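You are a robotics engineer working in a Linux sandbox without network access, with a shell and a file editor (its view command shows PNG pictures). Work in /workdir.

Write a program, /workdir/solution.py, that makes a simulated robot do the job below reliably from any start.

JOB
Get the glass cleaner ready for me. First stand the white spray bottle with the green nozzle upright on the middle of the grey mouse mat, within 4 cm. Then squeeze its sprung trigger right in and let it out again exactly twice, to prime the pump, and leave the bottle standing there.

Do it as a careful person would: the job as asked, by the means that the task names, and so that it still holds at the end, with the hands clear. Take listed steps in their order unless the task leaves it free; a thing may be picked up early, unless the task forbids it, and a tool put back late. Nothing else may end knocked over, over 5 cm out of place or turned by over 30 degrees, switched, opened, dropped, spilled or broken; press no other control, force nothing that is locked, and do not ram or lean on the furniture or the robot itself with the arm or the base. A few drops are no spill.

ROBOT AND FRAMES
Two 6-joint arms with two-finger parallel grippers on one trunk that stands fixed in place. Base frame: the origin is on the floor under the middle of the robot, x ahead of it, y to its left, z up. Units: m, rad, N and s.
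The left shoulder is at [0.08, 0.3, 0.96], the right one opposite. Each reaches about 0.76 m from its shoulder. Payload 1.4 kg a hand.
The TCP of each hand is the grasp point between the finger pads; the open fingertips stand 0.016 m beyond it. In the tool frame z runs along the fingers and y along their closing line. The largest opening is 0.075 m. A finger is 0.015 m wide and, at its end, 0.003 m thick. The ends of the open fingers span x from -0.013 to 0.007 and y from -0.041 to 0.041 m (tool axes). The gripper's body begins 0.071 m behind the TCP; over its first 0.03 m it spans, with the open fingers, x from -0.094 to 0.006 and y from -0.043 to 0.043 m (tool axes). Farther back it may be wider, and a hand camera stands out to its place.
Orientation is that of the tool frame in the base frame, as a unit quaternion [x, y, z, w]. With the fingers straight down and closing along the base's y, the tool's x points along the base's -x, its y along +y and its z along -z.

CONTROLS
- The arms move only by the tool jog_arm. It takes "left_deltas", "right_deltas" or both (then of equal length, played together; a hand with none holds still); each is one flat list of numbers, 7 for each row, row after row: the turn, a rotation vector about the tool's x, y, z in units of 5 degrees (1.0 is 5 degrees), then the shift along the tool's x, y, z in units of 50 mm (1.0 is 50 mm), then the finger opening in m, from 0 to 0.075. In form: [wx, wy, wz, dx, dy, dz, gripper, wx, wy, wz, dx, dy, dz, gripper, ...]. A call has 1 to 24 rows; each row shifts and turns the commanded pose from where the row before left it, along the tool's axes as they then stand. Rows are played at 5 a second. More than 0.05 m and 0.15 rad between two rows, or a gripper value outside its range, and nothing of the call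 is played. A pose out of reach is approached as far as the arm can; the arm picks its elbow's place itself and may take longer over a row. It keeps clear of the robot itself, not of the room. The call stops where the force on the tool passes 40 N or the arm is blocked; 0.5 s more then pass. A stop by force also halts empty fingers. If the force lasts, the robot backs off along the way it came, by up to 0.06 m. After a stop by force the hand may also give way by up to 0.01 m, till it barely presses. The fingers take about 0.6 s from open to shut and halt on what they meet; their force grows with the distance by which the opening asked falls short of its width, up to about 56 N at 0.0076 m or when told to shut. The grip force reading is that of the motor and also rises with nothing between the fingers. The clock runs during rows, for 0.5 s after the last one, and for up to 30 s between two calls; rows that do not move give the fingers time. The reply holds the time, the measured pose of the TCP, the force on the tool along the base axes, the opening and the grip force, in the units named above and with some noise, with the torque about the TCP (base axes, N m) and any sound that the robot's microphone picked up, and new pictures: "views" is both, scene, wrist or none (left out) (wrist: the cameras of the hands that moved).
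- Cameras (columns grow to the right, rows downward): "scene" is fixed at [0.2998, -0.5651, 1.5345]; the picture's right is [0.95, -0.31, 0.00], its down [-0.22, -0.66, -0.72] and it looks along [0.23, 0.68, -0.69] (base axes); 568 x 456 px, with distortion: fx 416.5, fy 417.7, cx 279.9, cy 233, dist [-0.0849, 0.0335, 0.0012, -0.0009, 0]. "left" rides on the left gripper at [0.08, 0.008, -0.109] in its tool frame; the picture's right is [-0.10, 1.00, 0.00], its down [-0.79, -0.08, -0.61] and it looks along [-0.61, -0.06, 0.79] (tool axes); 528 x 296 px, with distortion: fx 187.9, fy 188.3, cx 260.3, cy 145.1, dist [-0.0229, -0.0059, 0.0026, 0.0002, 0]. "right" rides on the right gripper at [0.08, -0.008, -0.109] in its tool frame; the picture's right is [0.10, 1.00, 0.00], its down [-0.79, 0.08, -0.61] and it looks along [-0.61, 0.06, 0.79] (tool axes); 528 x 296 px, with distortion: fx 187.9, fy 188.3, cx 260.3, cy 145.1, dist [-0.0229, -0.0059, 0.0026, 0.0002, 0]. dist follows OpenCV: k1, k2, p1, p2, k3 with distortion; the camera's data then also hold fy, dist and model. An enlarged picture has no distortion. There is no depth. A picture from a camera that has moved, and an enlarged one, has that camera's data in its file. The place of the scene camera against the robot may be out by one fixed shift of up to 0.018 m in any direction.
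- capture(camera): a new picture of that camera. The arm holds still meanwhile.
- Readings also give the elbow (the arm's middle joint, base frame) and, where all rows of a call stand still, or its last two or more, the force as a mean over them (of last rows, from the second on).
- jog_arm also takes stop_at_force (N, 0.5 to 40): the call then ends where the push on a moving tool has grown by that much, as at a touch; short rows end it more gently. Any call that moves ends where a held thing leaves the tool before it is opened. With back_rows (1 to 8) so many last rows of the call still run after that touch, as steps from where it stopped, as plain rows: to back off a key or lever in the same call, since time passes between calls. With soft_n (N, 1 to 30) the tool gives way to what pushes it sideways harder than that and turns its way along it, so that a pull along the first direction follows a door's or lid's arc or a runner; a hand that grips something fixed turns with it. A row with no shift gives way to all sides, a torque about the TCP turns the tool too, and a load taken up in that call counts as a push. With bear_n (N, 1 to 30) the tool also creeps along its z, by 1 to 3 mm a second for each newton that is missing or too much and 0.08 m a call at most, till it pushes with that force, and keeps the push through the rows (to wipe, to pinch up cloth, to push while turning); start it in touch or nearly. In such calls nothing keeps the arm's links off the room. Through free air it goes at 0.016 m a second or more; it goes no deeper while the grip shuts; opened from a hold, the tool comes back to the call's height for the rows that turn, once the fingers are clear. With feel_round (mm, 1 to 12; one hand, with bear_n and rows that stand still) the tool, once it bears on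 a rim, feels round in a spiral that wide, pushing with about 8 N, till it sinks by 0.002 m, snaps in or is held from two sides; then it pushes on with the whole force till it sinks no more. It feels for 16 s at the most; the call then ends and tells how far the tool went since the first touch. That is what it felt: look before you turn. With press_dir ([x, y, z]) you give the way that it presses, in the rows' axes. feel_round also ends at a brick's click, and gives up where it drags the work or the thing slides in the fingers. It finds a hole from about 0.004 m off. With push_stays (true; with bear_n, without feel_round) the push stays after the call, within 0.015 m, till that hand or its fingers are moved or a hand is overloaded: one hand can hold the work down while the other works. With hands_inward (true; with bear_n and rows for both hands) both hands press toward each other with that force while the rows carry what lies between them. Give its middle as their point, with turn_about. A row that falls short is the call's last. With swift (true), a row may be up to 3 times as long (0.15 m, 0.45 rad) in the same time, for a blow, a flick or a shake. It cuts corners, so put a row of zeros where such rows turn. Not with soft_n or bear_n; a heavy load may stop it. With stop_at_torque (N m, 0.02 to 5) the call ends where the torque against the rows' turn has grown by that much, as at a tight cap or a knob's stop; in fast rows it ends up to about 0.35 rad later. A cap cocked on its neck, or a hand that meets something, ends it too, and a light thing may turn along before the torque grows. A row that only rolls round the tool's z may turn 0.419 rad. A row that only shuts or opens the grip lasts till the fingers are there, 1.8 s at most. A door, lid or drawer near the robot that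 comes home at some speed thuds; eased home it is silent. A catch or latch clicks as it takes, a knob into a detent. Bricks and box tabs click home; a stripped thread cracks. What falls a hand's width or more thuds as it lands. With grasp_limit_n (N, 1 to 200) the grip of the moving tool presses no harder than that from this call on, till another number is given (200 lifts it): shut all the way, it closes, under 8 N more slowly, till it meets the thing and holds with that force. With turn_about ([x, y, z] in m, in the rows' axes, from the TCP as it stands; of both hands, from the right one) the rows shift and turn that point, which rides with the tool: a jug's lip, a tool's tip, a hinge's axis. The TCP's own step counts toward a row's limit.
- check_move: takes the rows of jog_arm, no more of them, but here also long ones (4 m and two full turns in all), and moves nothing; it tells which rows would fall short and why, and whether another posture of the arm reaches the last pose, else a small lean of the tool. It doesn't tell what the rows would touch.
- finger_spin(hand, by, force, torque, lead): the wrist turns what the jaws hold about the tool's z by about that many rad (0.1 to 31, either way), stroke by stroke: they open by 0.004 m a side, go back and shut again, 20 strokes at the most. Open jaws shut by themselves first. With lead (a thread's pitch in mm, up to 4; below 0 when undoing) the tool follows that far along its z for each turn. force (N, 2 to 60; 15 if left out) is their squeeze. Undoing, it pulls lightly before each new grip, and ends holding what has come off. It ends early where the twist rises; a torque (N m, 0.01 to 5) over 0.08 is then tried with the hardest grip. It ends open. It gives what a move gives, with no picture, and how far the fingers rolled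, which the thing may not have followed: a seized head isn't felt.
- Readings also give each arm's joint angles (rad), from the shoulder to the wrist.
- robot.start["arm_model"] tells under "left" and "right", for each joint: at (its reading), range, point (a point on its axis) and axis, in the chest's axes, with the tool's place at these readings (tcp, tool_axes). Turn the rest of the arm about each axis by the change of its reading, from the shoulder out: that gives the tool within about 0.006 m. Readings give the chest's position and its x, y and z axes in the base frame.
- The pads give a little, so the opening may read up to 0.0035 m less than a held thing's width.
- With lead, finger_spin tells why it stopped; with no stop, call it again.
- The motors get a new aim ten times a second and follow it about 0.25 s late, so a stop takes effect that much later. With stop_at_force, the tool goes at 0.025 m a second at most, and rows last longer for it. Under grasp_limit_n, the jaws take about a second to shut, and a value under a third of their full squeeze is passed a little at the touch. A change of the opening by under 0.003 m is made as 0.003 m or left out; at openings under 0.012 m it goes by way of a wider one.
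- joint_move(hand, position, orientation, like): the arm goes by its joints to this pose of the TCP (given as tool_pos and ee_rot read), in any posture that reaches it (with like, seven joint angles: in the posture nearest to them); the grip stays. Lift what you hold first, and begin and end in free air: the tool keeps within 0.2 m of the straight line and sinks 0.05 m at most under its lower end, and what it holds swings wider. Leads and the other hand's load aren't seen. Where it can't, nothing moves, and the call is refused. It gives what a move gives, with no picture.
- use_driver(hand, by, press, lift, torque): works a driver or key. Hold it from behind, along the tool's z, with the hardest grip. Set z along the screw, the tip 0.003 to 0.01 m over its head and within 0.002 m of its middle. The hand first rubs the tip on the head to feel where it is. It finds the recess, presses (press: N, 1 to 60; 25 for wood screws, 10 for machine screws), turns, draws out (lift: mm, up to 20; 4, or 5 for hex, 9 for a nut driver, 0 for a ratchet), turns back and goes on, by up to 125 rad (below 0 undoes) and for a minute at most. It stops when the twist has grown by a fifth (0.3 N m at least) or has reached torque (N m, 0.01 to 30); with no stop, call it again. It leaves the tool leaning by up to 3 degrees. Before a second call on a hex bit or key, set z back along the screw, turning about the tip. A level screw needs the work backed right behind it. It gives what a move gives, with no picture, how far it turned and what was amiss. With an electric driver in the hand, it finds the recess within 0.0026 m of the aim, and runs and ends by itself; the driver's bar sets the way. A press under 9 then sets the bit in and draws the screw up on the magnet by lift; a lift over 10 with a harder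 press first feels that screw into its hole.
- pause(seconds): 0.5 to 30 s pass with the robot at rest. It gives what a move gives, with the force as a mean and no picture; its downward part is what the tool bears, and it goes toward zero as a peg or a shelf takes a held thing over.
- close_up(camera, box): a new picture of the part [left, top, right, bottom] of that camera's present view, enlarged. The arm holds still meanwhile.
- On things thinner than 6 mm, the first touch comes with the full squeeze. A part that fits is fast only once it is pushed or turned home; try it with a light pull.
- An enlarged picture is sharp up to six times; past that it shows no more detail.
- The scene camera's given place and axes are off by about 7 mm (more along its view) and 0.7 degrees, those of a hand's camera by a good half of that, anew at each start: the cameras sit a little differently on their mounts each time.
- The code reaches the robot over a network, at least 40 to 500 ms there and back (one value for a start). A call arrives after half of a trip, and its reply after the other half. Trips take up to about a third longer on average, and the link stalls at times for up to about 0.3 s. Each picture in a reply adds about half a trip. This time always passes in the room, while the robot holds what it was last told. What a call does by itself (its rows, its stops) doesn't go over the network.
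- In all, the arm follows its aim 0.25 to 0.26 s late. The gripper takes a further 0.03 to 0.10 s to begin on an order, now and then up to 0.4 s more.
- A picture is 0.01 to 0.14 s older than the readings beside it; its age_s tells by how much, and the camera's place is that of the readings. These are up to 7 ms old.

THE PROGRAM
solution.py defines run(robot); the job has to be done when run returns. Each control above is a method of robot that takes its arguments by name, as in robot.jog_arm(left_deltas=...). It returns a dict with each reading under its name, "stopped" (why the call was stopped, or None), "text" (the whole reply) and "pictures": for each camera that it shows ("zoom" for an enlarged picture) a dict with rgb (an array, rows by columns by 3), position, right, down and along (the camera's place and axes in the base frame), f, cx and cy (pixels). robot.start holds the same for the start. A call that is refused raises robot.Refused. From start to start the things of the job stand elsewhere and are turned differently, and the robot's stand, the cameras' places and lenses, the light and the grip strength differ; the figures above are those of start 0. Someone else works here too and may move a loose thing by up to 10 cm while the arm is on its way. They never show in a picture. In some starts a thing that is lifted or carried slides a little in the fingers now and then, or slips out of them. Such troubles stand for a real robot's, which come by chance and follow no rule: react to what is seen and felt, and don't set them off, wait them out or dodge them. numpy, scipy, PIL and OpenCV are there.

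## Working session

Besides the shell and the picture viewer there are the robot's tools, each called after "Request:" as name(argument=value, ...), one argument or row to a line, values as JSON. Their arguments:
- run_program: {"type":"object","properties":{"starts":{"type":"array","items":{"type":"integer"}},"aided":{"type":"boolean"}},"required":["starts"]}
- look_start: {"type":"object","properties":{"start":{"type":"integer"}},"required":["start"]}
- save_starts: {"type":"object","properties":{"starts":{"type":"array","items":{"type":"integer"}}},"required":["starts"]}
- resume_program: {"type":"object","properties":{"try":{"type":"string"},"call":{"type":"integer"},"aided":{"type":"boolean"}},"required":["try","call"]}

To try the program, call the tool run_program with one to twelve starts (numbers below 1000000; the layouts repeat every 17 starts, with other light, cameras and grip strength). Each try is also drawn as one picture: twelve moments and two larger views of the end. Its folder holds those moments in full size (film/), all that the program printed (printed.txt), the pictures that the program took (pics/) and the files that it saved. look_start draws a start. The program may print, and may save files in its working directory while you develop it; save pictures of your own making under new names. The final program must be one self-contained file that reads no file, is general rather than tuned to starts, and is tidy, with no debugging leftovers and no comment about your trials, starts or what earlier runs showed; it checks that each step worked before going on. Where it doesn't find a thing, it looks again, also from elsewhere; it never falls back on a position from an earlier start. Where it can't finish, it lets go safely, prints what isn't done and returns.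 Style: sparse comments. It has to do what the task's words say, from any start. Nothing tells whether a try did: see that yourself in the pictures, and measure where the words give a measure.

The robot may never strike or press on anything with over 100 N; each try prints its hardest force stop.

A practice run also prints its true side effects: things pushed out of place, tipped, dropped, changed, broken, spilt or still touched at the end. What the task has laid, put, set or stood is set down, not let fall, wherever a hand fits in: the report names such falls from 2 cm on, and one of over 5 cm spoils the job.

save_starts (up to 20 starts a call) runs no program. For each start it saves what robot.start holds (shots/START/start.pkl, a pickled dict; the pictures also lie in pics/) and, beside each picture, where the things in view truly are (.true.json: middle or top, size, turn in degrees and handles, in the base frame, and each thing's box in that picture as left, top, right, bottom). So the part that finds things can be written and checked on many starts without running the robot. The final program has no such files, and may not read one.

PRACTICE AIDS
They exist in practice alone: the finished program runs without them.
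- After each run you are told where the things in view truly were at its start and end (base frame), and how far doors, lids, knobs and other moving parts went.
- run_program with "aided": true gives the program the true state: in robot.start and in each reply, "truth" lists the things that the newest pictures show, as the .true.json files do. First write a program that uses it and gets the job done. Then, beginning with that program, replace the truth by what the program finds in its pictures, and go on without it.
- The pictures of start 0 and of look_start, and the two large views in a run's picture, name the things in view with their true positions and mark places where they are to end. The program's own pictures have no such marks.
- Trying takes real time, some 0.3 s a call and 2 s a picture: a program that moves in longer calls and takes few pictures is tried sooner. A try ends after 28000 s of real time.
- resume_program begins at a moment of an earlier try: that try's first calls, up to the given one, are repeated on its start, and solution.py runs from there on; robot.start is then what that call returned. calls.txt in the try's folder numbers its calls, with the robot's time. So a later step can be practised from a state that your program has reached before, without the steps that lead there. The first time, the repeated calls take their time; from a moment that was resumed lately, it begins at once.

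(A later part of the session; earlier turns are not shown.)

View /workdir/pics/sheet0.png

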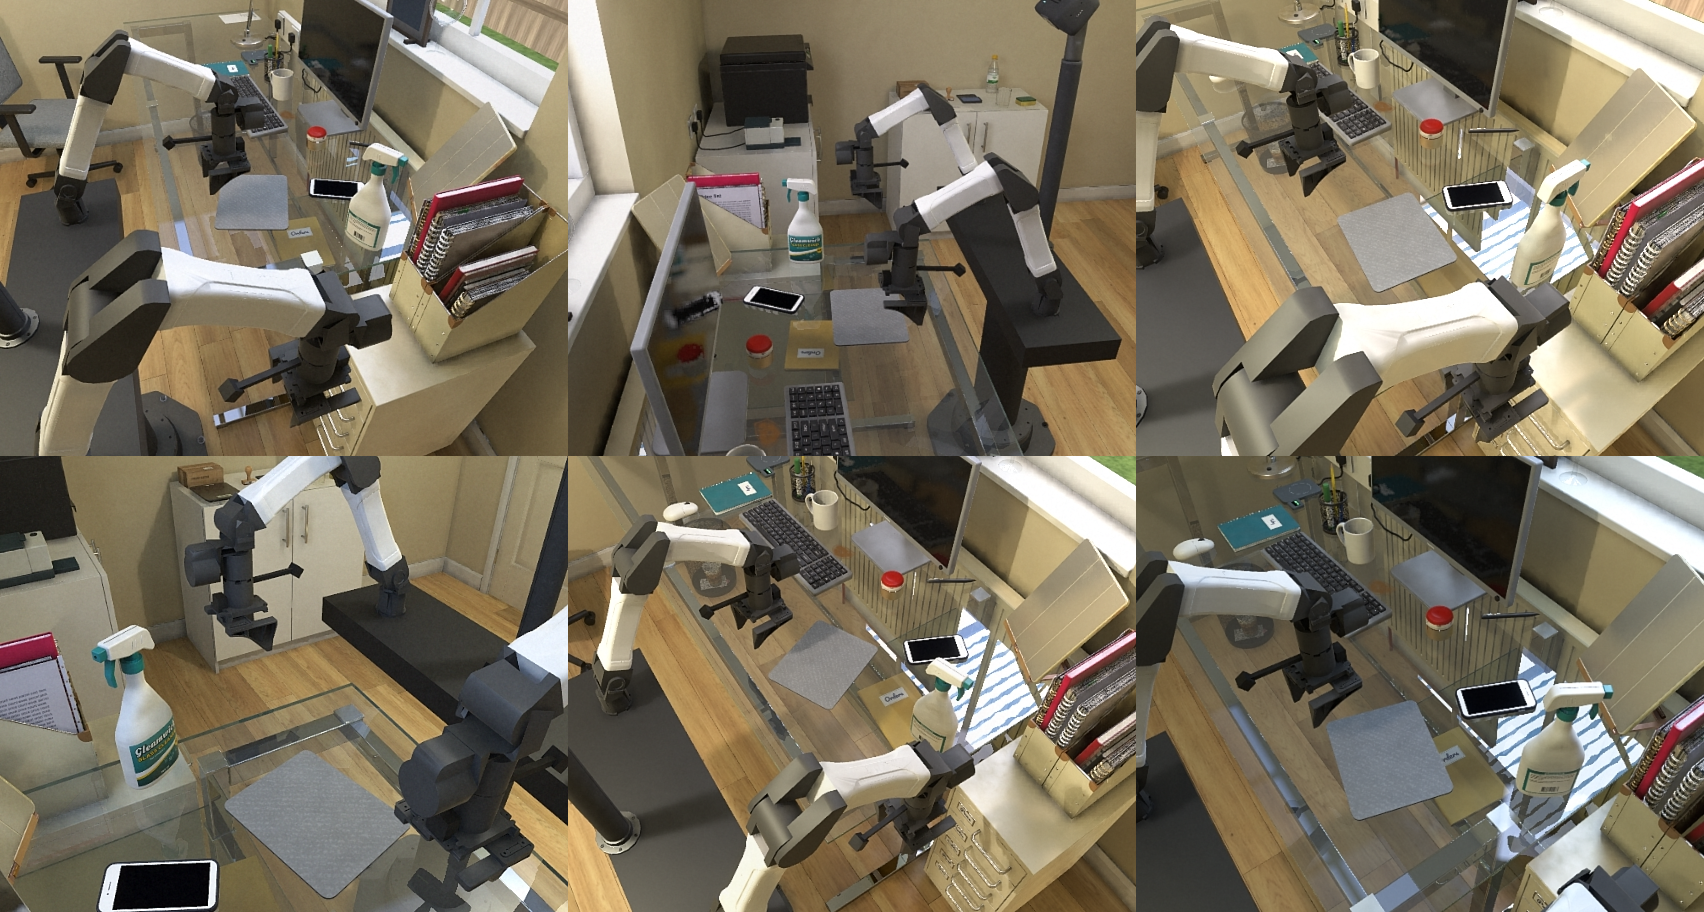

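View /workdir/pics/sheet1.png

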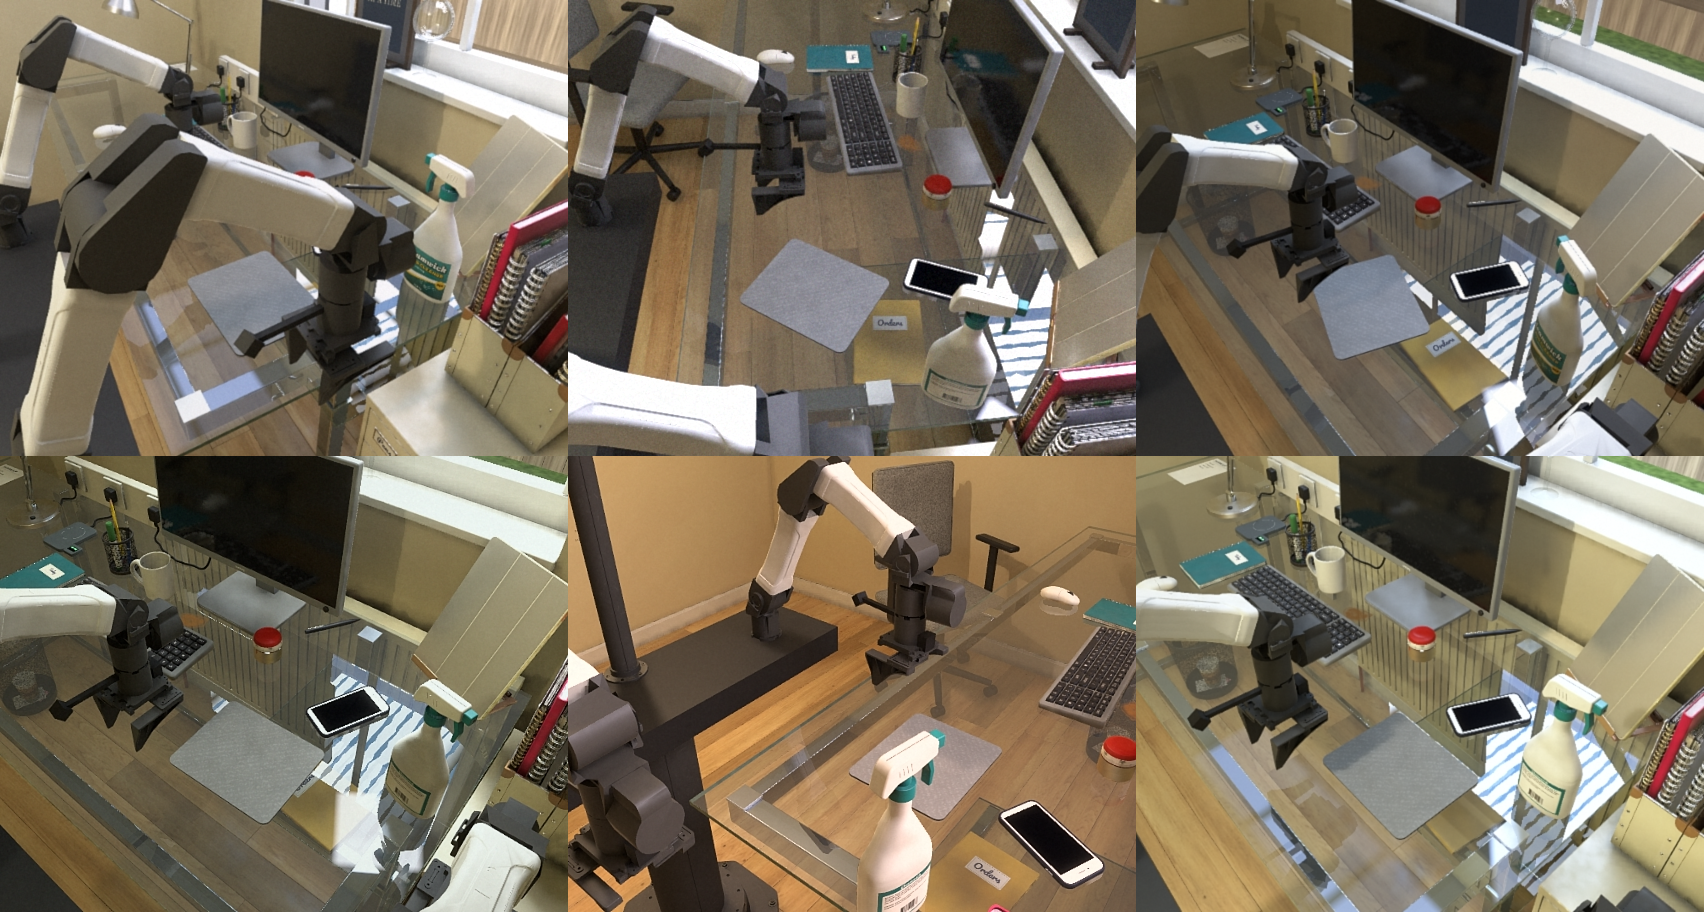

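View /workdir/pics/sheet2.png

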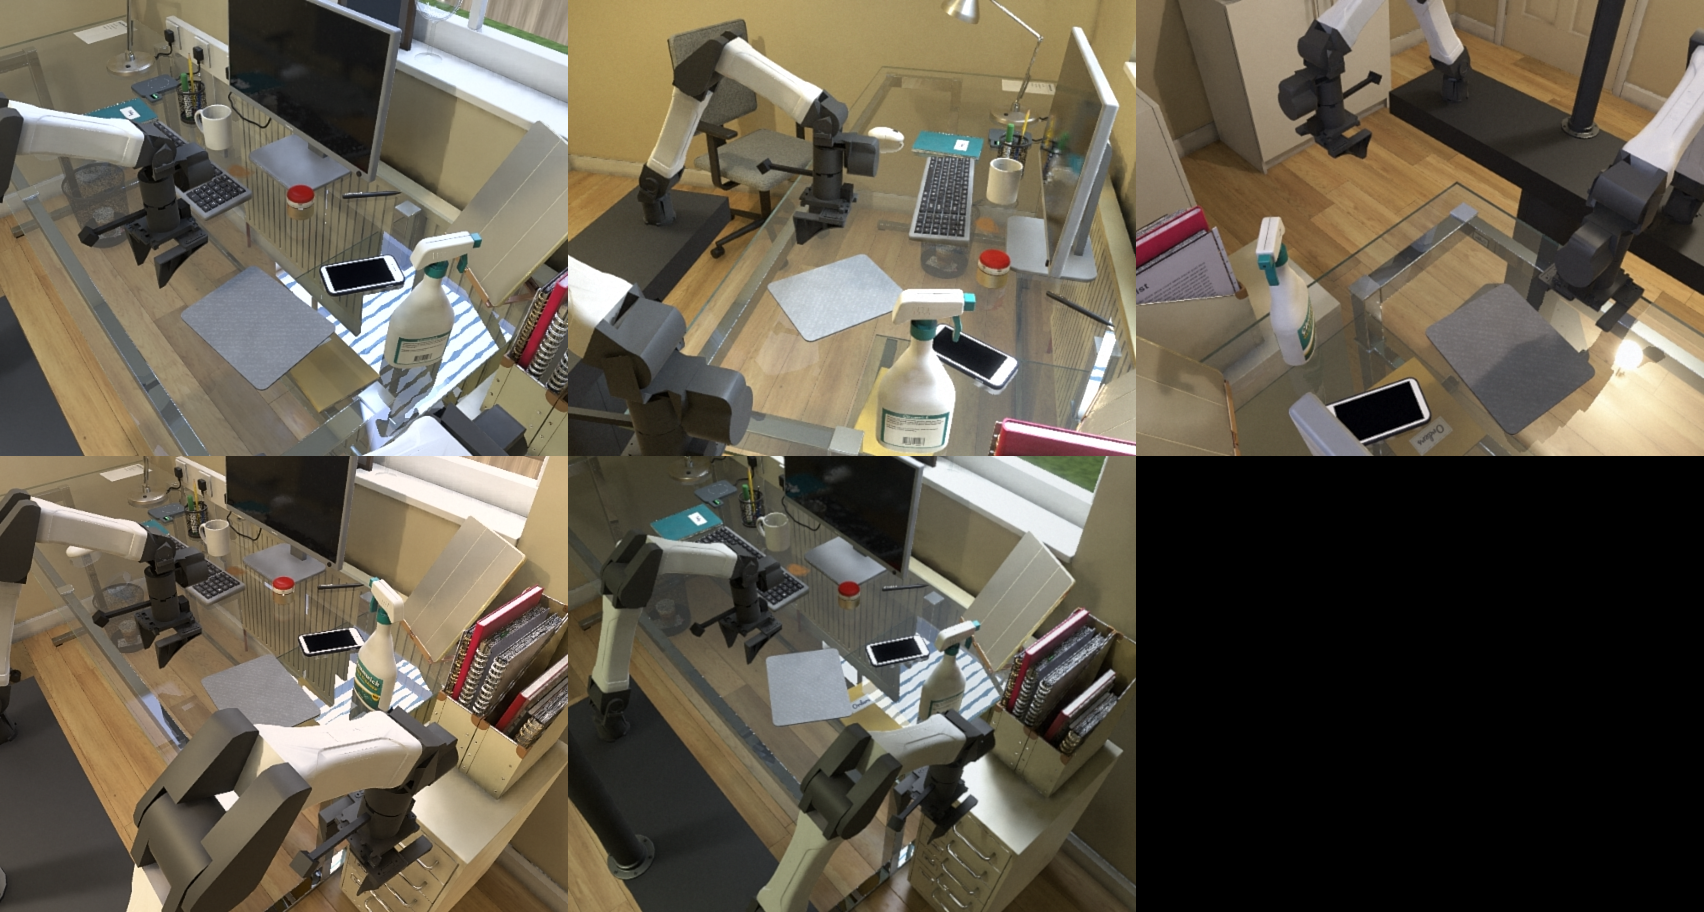

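```bash
cd /workdir; cat > solution.py <<'EOF'
import pickle, numpy as np
def run(robot):
    T={t['name']:t for t in (robot.start['truth'] if isinstance(robot.start['truth'],list) else robot.start['truth']['things'])}
    print(robot.start['truth'])
    l,t,r,b=T['spray bottle']['box']
    out=[]
    cx=(l+r)/2
    h=(b-t)
    out.append(robot.close_up(camera='scene',box=[cx-h*.7,t-8,cx+h*.7,b+8]))
    out.append(robot.close_up(camera='scene',box=[cx-47,t-8,cx+47,t+68]))
    out.append(robot.close_up(camera='left',box=[180,80,350,230]))
    for o in out: print(o['text'], {k:(v if k!='rgb' else v.shape) for k,v in o['pictures']['zoom'].items()})
    print(robot.check_move(left_deltas=[0,18,0,0,0,0,0.075]))
    pickle.dump(out,open('zoom.pkl','wb'))
EOF
```

```text
(no output)
```

Request:
run_program(
  starts=[1,3],
  aided=true,
)

```text
start 1: the program crashed; ended at 0 s after 0 calls; force stops 0; side effects: none; picture: runs/002_start1/film.png
truly, at the start (base frame, m): spray bottle middle [0.654, -0.092, 0.935], turned 174.0 degrees; mouse mat middle [0.502, 0.199, 0.802], turned 88.0 degrees; spray bottle trigger middle [0.691, -0.096, 1.025], turned to -0.0 degrees (shut 0.0, open 20.0); dial middle [0.78, 0.34, 0.848], turned to 0.0 degrees (shut 0.0, open 355.0); timer middle [0.78, 0.34, 0.817], turned -100.0 degrees; mobile phone middle [0.75, 0.108, 0.805], turned -115.0 degrees; yellow order book cover middle [0.651, 0.101, 0.63], turned to -0.0 degrees (shut 0.0, open 185.0); yellow order book middle [0.647, 0.1, 0.625], turned -6.0 degrees
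truly, at the end (base frame, m): spray bottle middle [0.654, -0.092, 0.935], turned 174.0 degrees; mouse mat middle [0.502, 0.199, 0.802], turned 88.0 degrees; spray bottle trigger middle [0.691, -0.096, 1.025], turned to -0.0 degrees (shut 0.0, open 20.0); dial middle [0.78, 0.34, 0.848], turned to 0.0 degrees (shut 0.0, open 355.0); timer middle [0.78, 0.34, 0.817], turned -100.0 degrees; mobile phone middle [0.75, 0.108, 0.805], turned -115.0 degrees; yellow order book cover middle [0.651, 0.101, 0.63], turned to -0.0 degrees (shut 0.0, open 185.0); yellow order book middle [0.647, 0.1, 0.625], turned -6.0 degrees
truly, parts that move: spray bottle trigger turns from 0 (shut) to 20 (open) degrees: -0 at the start, -0 to -0 on the way, -0 at the end; dial turns from 0 (shut) to 355 (open) degrees: 0 at the start, 0 to 0 on the way, 0 at the end; yellow order book cover turns from 0 (shut) to 185 (open) degrees: -0 at the start, -0 to -0 on the way, -0 at the end
[{'name': 'spray bottle', 'centre': [0.654, -0.092, 0.935], 'size': [0.111, 0.058, 0.27], 'yaw': 174.0, 'tilt': 0, 'foot_top_z': [0.8, 1.07]}, {'name': 'mouse mat', 'centre': [0.502, 0.199, 0.802], 'size': [0.23, 0.19, 0.003], 'yaw': 88.0, 'tilt': 0, 'foot_top_z': [0.8, 0.803]}, {'name': 'spray bottle trigger', 'centre': [0.691, -0.096, 1.025], 'handles': [[0.698, -0.097, 1.02]], 'moves': 'turns', 'axis': [0.11, 0.99, 0.0], 'pivot': [0.687, -0.096, 1.048], 'now': -0.0, 'shut_open': [0.0, 20.0]}, {'name': 'dial', 'centre': [0.78, 0.34, 0.848], 'moves': 'turns', 'axis': [0.0, 0.0, -1.0], 'pivot': [0.78, 0.34, 0.839], 'now': 0.0, 'shut_open': [0.0, 355.0]}, {'name': 'timer', 'centre': [0.78, 0.34, 0.817], 'size': [0.062, 0.062, 0.034], 'yaw': -100.0, 'tilt': 0, 'foot_top_z': [0.8, 0.834]}, {'name': 'mobile phone',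 'centre': [0.75, 0.108, 0.805], 'size': [0.081, 0.16, 0.01], 'yaw': -115.0, 'tilt': 0, 'foot_top_z': [0.8, 0.809]}, {'name': 'yellow order book cover', 'centre': [0.651, 0.101, 0.63], 'handles': [[0.722, 0.092, 0.63]], 'moves': 'turns', 'axis': [-0.1, -0.99, 0.0], 'pivot': [0.576, 0.108, 0.63], 'now': -0.0, 'shut_open': [0.0, 185.0]}, {'name': 'yellow order book', 'centre': [0.647, 0.1, 0.625], 'size': [0.153, 0.21, 0.011], 'yaw': -6.0, 'tilt': 0, 'foot_top_z': [0.62, 0.631]}]
Traceback (most recent call last):
  File "solution.py", line 5, in run
    l,t,r,b=T['spray bottle']['box']
            ~~~~~~~~~~~~~~~~~^^^^^^^
KeyError: 'box'

start 3: the program crashed; ended at 0 s after 0 calls; force stops 0; side effects: none; picture: runs/002_start3/film.png
truly, at the start (base frame, m): spray bottle middle [0.692, -0.116, 0.935], turned -150.0 degrees; mouse mat middle [0.498, 0.096, 0.802], turned 105.0 degrees; spray bottle trigger middle [0.724, -0.097, 1.025], turned to -0.0 degrees (shut 0.0, open 20.0); dial middle [0.78, 0.34, 0.848], turned to 0.0 degrees (shut 0.0, open 355.0); timer middle [0.78, 0.34, 0.817], turned -100.0 degrees; mobile phone middle [0.75, 0.108, 0.805], turned -115.0 degrees; yellow order book cover middle [0.651, 0.101, 0.63], turned to -0.0 degrees (shut 0.0, open 185.0); yellow order book middle [0.647, 0.1, 0.625], turned -6.0 degrees
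truly, at the end (base frame, m): spray bottle middle [0.692, -0.116, 0.935], turned -150.0 degrees; mouse mat middle [0.498, 0.096, 0.802], turned 105.0 degrees; spray bottle trigger middle [0.724, -0.097, 1.025], turned to -0.0 degrees (shut 0.0, open 20.0); dial middle [0.78, 0.34, 0.848], turned to 0.0 degrees (shut 0.0, open 355.0); timer middle [0.78, 0.34, 0.817], turned -100.0 degrees; mobile phone middle [0.75, 0.108, 0.805], turned -115.0 degrees; yellow order book cover middle [0.651, 0.101, 0.63], turned to -0.0 degrees (shut 0.0, open 185.0); yellow order book middle [0.647, 0.1, 0.625], turned -6.0 degrees
truly, parts that move: spray bottle trigger turns from 0 (shut) to 20 (open) degrees: -0 at the start, -0 to -0 on the way, -0 at the end; dial turns from 0 (shut) to 355 (open) degrees: 0 at the start, 0 to 0 on the way, 0 at the end; yellow order book cover turns from 0 (shut) to 185 (open) degrees: -0 at the start, -0 to -0 on the way, -0 at the end
[{'name': 'spray bottle', 'centre': [0.692, -0.116, 0.935], 'size': [0.111, 0.058, 0.27], 'yaw': -150.0, 'tilt': 0, 'foot_top_z': [0.8, 1.07]}, {'name': 'mouse mat', 'centre': [0.498, 0.096, 0.802], 'size': [0.23, 0.19, 0.003], 'yaw': 105.0, 'tilt': 0, 'foot_top_z': [0.8, 0.803]}, {'name': 'spray bottle trigger', 'centre': [0.724, -0.097, 1.025], 'handles': [[0.73, -0.094, 1.02]], 'moves': 'turns', 'axis': [-0.5, 0.87, 0.0], 'pivot': [0.72, -0.099, 1.048], 'now': -0.0, 'shut_open': [0.0, 20.0]}, {'name': 'dial', 'centre': [0.78, 0.34, 0.848], 'moves': 'turns', 'axis': [0.0, 0.0, -1.0], 'pivot': [0.78, 0.34, 0.839], 'now': 0.0, 'shut_open': [0.0, 355.0]}, {'name': 'timer', 'centre': [0.78, 0.34, 0.817], 'size': [0.062, 0.062, 0.034], 'yaw': -100.0, 'tilt': 0, 'foot_top_z': [0.8, 0.834]}, {'name': 'mobile phone',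 'centre': [0.75, 0.108, 0.805], 'size': [0.081, 0.16, 0.01], 'yaw': -115.0, 'tilt': 0, 'foot_top_z': [0.8, 0.809]}, {'name': 'yellow order book cover', 'centre': [0.651, 0.101, 0.63], 'handles': [[0.722, 0.092, 0.63]], 'moves': 'turns', 'axis': [-0.1, -0.99, 0.0], 'pivot': [0.576, 0.108, 0.63], 'now': -0.0, 'shut_open': [0.0, 185.0]}, {'name': 'yellow order book', 'centre': [0.647, 0.1, 0.625], 'size': [0.153, 0.21, 0.011], 'yaw': -6.0, 'tilt': 0, 'foot_top_z': [0.62, 0.631]}]
Traceback (most recent call last):
  File "solution.py", line 5, in run
    l,t,r,b=T['spray bottle']['box']
            ~~~~~~~~~~~~~~~~~^^^^^^^
KeyError: 'box'
```

```bash
cd /workdir; cat > solution.py <<'EOF'
import pickle, numpy as np
def proj(p,X):
    d=np.array(X)-p['position']; z=d@p['along']; x=d@p['right']/z; y=d@p['down']/z
    r2=x*x+y*y; k=p['dist']; s=1+k[0]*r2+k[1]*r2*r2
    return p['cx']+p['f']*x*s, p['cy']+p['fy']*y*s
def run(robot):
    T={t['name']:t for t in robot.start['truth']}
    p=robot.start['pictures']['scene']
    c=np.array(T['spray bottle']['centre'])
    out=[]
    u,v=proj(p,c); u2,v2=proj(p,c+[0,0,.1]); h=np.hypot(u-u2,v-v2)*1.8
    out.append(robot.close_up(camera='scene',box=[u-h*1.25,v-h,u+h*1.25,v+h]))
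    out.append(robot.close_up(camera='scene',box=[u2-47,v2-38,u2+47,v2+38]))
    out.append(robot.close_up(camera='left',box=[130,80,400,232]))
    for o in out: print(o['text'], {k:(v if k!='rgb' else v.shape) for k,v in o['pictures']['zoom'].items()})
    print(robot.check_move(left_deltas=[0,18,0,0,0,0,0.075]))
    pickle.dump(out,open('zoom.pkl','wb'))
EOF
```

```text
(no output)
```

Request:
run_program(
  starts=[1,13],
  aided=true,
)

```text
start 1: the program ran to its end; ended at 0 s after 4 calls; force stops 0; side effects: none; picture: runs/003_start1/film.png
truly, at the start (base frame, m): spray bottle middle [0.654, -0.092, 0.935], turned 174.0 degrees; mouse mat middle [0.502, 0.199, 0.802], turned 88.0 degrees; spray bottle trigger middle [0.691, -0.096, 1.025], turned to -0.0 degrees (shut 0.0, open 20.0); dial middle [0.78, 0.34, 0.848], turned to 0.0 degrees (shut 0.0, open 355.0); timer middle [0.78, 0.34, 0.817], turned -100.0 degrees; mobile phone middle [0.75, 0.108, 0.805], turned -115.0 degrees; yellow order book cover middle [0.651, 0.101, 0.63], turned to -0.0 degrees (shut 0.0, open 185.0); yellow order book middle [0.647, 0.1, 0.625], turned -6.0 degrees
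truly, at the end (base frame, m): spray bottle middle [0.654, -0.092, 0.935], turned 174.0 degrees; mouse mat middle [0.502, 0.199, 0.802], turned 88.0 degrees; spray bottle trigger middle [0.691, -0.096, 1.025], turned to -0.0 degrees (shut 0.0, open 20.0); dial middle [0.78, 0.34, 0.848], turned to 0.0 degrees (shut 0.0, open 355.0); timer middle [0.78, 0.34, 0.817], turned -100.0 degrees; mobile phone middle [0.75, 0.108, 0.805], turned -115.0 degrees; yellow order book cover middle [0.651, 0.101, 0.63], turned to -0.0 degrees (shut 0.0, open 185.0); yellow order book middle [0.647, 0.1, 0.625], turned -6.0 degrees
truly, parts that move: spray bottle trigger turns from 0 (shut) to 20 (open) degrees: -0 at the start, -0 to -0 on the way, -0 at the end; dial turns from 0 (shut) to 355 (open) degrees: 0 at the start, 0 to 0 on the way, 0 at the end; yellow order book cover turns from 0 (shut) to 185 (open) degrees: -0 at the start, -0 to -0 on the way, -0 at the end
ay([-0.9959,  0.0901,  0.    ]), 'down': array([ 0.0464,  0.5125, -0.8574]), 'along': array([-0.0772, -0.8539, -0.5146]), 'f': 2287.2, 'cx': 460.0, 'cy': 311.9, 'age_s': 0.099, 'rgb': (453, 568, 3)}
5.95 times; it has an f, cx and cy of its own {'position': array([0.6584, 1.3609, 1.7323]), 'right': array([-0.9959,  0.0901,  0.    ]), 'down': array([ 0.0464,  0.5125, -0.8574]), 'along': array([-0.0772, -0.8539, -0.5146]), 'f': 3336.7, 'cx': 548.6, 'cy': 533.8, 'age_s': 0.113, 'rgb': (453, 568, 3)}
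1.92 times; it has an f, cx and cy of its own {'position': array([0.3151, 0.3114, 0.9992]), 'right': array([0.0974, 0.9952, 0.0082]), 'down': array([ 0.7924, -0.0826,  0.6043]), 'along': array([ 0.6021, -0.0524, -0.7967]), 'f': 359.9, 'cx': 254.5, 'cy': 127.6, 'age_s': 0.121, 'rgb': (296, 528, 3)}
{'stopped': None, 'text': 'left hand would fall short: row 1 (row 1: joint 4 at its end (1 is at the shoulder); short by 0.001 m and 1.204 rad; no clear posture reaches the last pose from here)', 'left hand would fall short': 'row 1 (row 1: joint 4 at its end (1 is at the shoulder); short by 0.001 m and 1.204 rad; no clear posture reaches the last pose from here)', 'truth': [{'name': 'spray bottle', 'centre': [0.654, -0.092, 0.935], 'size': [0.111, 0.058, 0.27], 'yaw': 174.0, 'tilt': 0, 'foot_top_z': [0.8, 1.07]}, {'name': 'mouse mat', 'centre': [0.502, 0.199, 0.802], 'size': [0.23, 0.19, 0.003], 'yaw': 88.0, 'tilt': 0, 'foot_top_z': [0.8, 0.803]}, {'name': 'spray bottle trigger', 'centre': [0.691, -0.096, 1.025], 'handles': [[0.698, -0.097, 1.02]], 'moves': 'turns', 'axis': [0.11, 0.99, 0.0], 'pivot': [0.687, -0.096, 1.048], 'now': -0.0, 'shut_open': [0.0, 20.0]}, {'name': 'dial', 'centre': [0.78, 0.34, 0.848], 'moves': 'turns', 'axis': [0.0, 0.0, -1.0], 'pivot': [0.78, 0.34, 0.839], 'now': 0.0, 'shut_open': [0.0, 355.0]}, {'name': 'timer', 'centre': [0.78, 0.34, 0.817], 'size': [0.062, 0.062, 0.034], 'yaw': -100.0, 'tilt': 0, 'foot_top_z': [0.8, 0.834]}, {'name': 'mobile phone', 'centre': [0.75, 0.108, 0.805], 'size': [0.081, 0.16, 0.01], 'yaw': -115.0, 'tilt': 0, 'foot_top_z': [0.8, 0.809]}, {'name': 'yellow order book cover', 'centre': [0.651, 0.101, 0.63], 'handles': [[0.722, 0.092, 0.63]], 'moves': 'turns', 'axis': [-0.1, -0.99, 0.0], 'pivot': [0.576, 0.108, 0.63], 'now':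 -0.0, 'shut_open': [0.0, 185.0]}, {'name': 'yellow order book', 'centre': [0.647, 0.1, 0.625], 'size': [0.153, 0.21, 0.011], 'yaw': -6.0, 'tilt': 0, 'foot_top_z': [0.62, 0.631]}], 'pictures': {}}

start 13: the program crashed; ended at 0 s after 1 calls; force stops 0; side effects: none; picture: runs/003_start13/film.png
truly, at the start (base frame, m): spray bottle middle [0.685, -0.082, 0.935], turned -170.0 degrees; mouse mat middle [0.491, 0.216, 0.802], turned 44.0 degrees; spray bottle trigger middle [0.722, -0.075, 1.025], turned to -0.0 degrees (shut 0.0, open 20.0); dial middle [0.78, 0.34, 0.848], turned to 0.0 degrees (shut 0.0, open 355.0); timer middle [0.78, 0.34, 0.817], turned -100.0 degrees; mobile phone middle [0.75, 0.108, 0.805], turned -115.0 degrees; yellow order book cover middle [0.651, 0.101, 0.63], turned to -0.0 degrees (shut 0.0, open 185.0); yellow order book middle [0.647, 0.1, 0.625], turned -6.0 degrees
truly, at the end (base frame, m): spray bottle middle [0.685, -0.082, 0.935], turned -170.0 degrees; mouse mat middle [0.491, 0.216, 0.802], turned 44.0 degrees; spray bottle trigger middle [0.722, -0.075, 1.025], turned to -0.0 degrees (shut 0.0, open 20.0); dial middle [0.78, 0.34, 0.848], turned to 0.0 degrees (shut 0.0, open 355.0); timer middle [0.78, 0.34, 0.817], turned -100.0 degrees; mobile phone middle [0.75, 0.108, 0.805], turned -115.0 degrees; yellow order book cover middle [0.651, 0.101, 0.63], turned to -0.0 degrees (shut 0.0, open 185.0); yellow order book middle [0.647, 0.1, 0.625], turned -6.0 degrees
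truly, parts that move: spray bottle trigger turns from 0 (shut) to 20 (open) degrees: -0 at the start, -0 to -0 on the way, -0 at the end; dial turns from 0 (shut) to 355 (open) degrees: 0 at the start, 0 to 0 on the way, 0 at the end; yellow order book cover turns from 0 (shut) to 185 (open) degrees: -0 at the start, -0 to -0 on the way, -0 at the end
Traceback (most recent call last):
  File "solution.py", line 12, in run
    out.append(robot.close_up(camera='scene',box=[u-h*1.25,v-h,u+h*1.25,v+h]))
               ~~~~~~~~~~~~~~^^^^^^^^^^^^^^^^^^^^^^^^^^^^^^^^^^^^^^^^^^^^^^^^
Refused: 479.09526222769165 is not a number from 0 to 456
```

```bash
cd /workdir; ls -R runs/003_start1 runs/003_start13; cat runs/003_start1/calls.txt
```

```text
runs/003_start1:
calls.txt
film
film.png
pics
printed.txt
solution.py
zoom.pkl

runs/003_start1/film:
00_0s.png
01_0s.png
02_0s.png
03_0s.png
04_0s.png
05_0s.png
06_0s.png
07_0s.png
08_0s.png
09_0s.png
10_0s.png
11_0s.png

runs/003_start1/pics:
000_left.json
000_left.png
000_right.json
000_right.png
000_scene.json
000_scene.png
001_zoom.json
001_zoom.png
002_zoom.json
002_zoom.png
003_zoom.json
003_zoom.png

runs/003_start13:
film
film.png
pics
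printed.txt
solution.py

runs/003_start13/film:
00_0s.png
01_0s.png
02_0s.png
03_0s.png
04_0s.png
05_0s.png
06_0s.png
07_0s.png
08_0s.png
09_0s.png
10_0s.png
11_0s.png

runs/003_start13/pics:
000_left.json
000_left.png
000_right.json
000_right.png
000_scene.json
000_scene.png
1 0.1 s close_up
2 0.1 s close_up
3 0.2 s close_up
4 0.3 s check_move
```

View /workdir/runs/003_start1/pics/001_zoom.png

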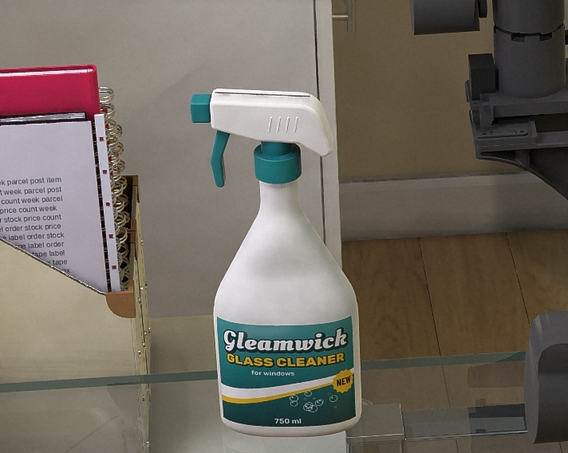

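View /workdir/runs/003_start1/pics/002_zoom.png

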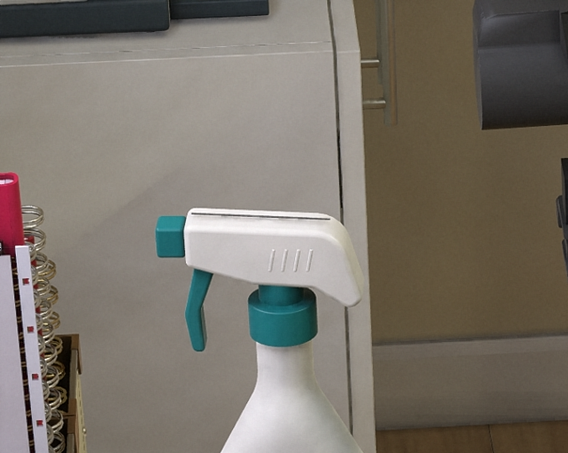

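View /workdir/runs/003_start1/pics/003_zoom.png

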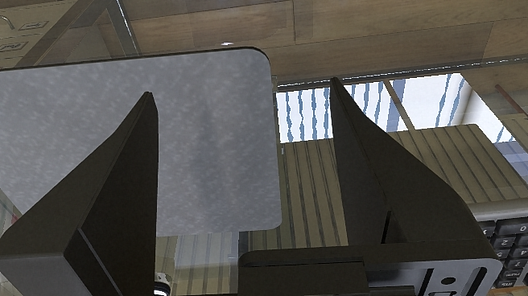

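View /workdir/runs/003_start1/film.png

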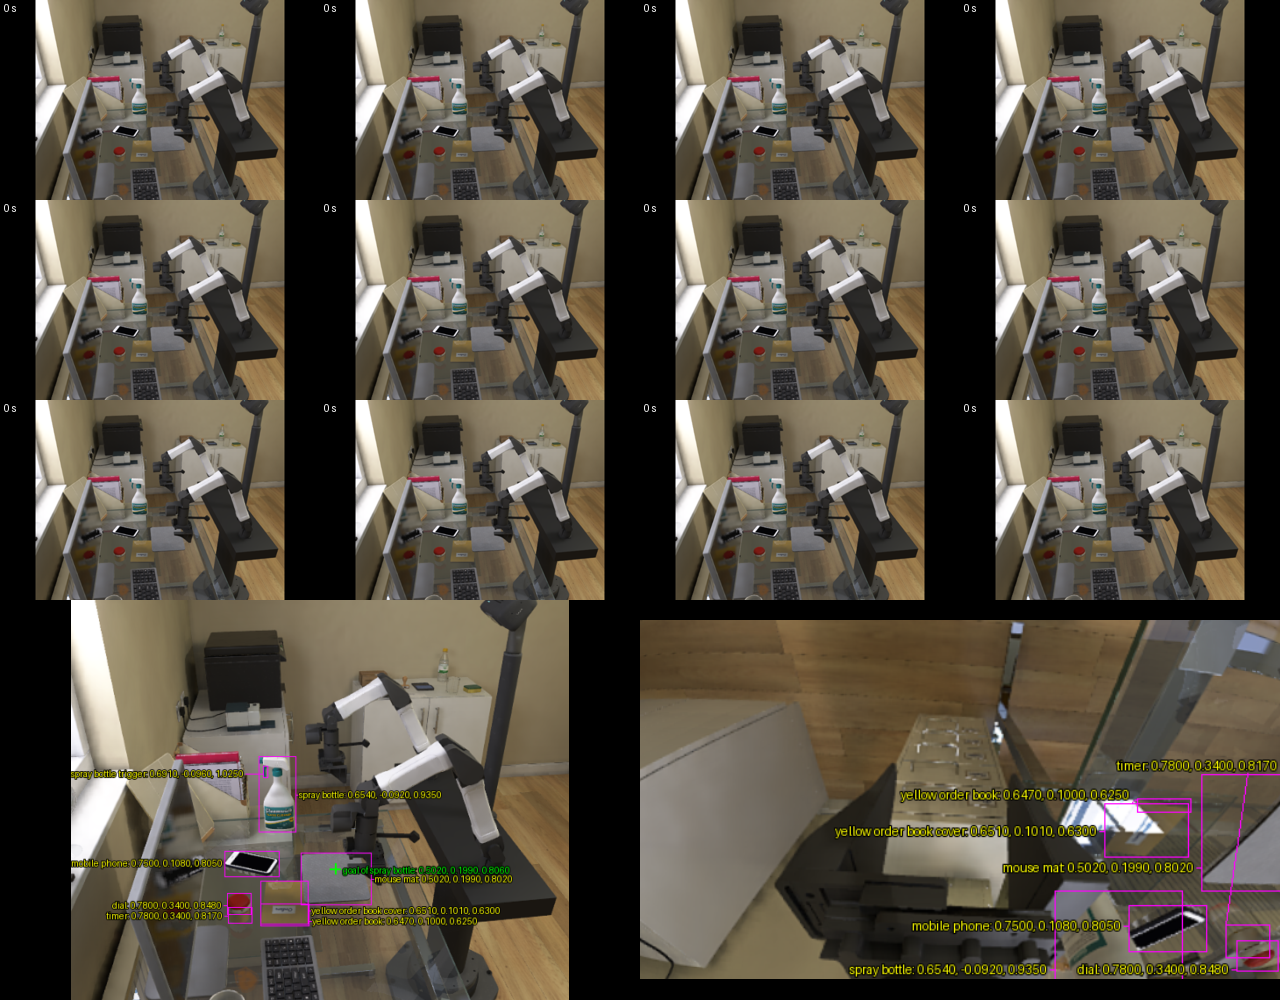

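```bash
cd /workdir; mkdir -p dev; cat > dev/rect.py <<'EOF'
import pickle,numpy as np,cv2,sys
def proj(p,X):
    d=np.array(X)-p['position']; z=d@p['along']; x=d@p['right']/z; y=d@p['down']/z
    if 'dist' in p:
        r2=x*x+y*y; k=p['dist']; s=1+k[0]*r2+k[1]*r2*r2
        x,y=x*s+2*k[2]*x*y+k[3]*(r2+2*x*x), y*s+k[2]*(r2+2*y*y)+2*k[3]*x*y
    return p['cx']+p['f']*x, p['cy']+p.get('fy',p['f'])*y
def rect(p,c,a,ur,zr,s,step=0.01):
    n=np.array([np.cos(a),np.sin(a),0])
    U,Z=np.meshgrid(np.arange(ur[0],ur[1],1/s),np.arange(zr[1],zr[0],-1/s))
    X=np.array([c[0],c[1],0.8])+U[...,None]*n+Z[...,None]*[0,0,1]
    u,v=proj(p,X)
    im=cv2.remap(p['rgb'][...,::-1].copy(),u.astype('f4'),v.astype('f4'),cv2.INTER_CUBIC)
    o=im.copy()
    for uu in np.arange(np.ceil(ur[0]/step)*step,ur[1],step):
        x=int(round((uu-ur[0])*s)); cv2.line(o,(x,0),(x,im.shape[0]),(0,0,255),1); cv2.putText(im,'%d'%round(uu*1000),(x,12),0,.4,(255,0,0)); cv2.putText(o,'%d'%round(uu*1000),(x,12),0,.4,(255,0,0))
    for zz in np.arange(np.ceil(zr[0]/step)*step,zr[1],step):
        y=int(round((zr[1]-zz)*s)); cv2.line(o,(0,y),(im.shape[1],y),(0,0,255),1); cv2.putText(im,'%d'%round(zz*1000),(0,y),0,.4,(255,0,0)); cv2.putText(o,'%d'%round(zz*1000),(0,y),0,.4,(255,0,0))
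    return cv2.addWeighted(im,.7,o,.3,0)
if __name__=='__main__':
    o=pickle.load(open('runs/003_start1/zoom.pkl','rb'))
    a=np.radians(174-180)
    cv2.imwrite('pics/r1.png',rect(o[1]['pictures']['zoom'],(0.654,-0.092),a,(-.07,.08),(.17,.3),7000))
    cv2.imwrite('pics/r0.png',rect(o[0]['pictures']['zoom'],(0.654,-0.092),a,(-.08,.08),(-.03,.3),3200))
EOF
python3 dev/rect.py
```

```text
(no output)
```

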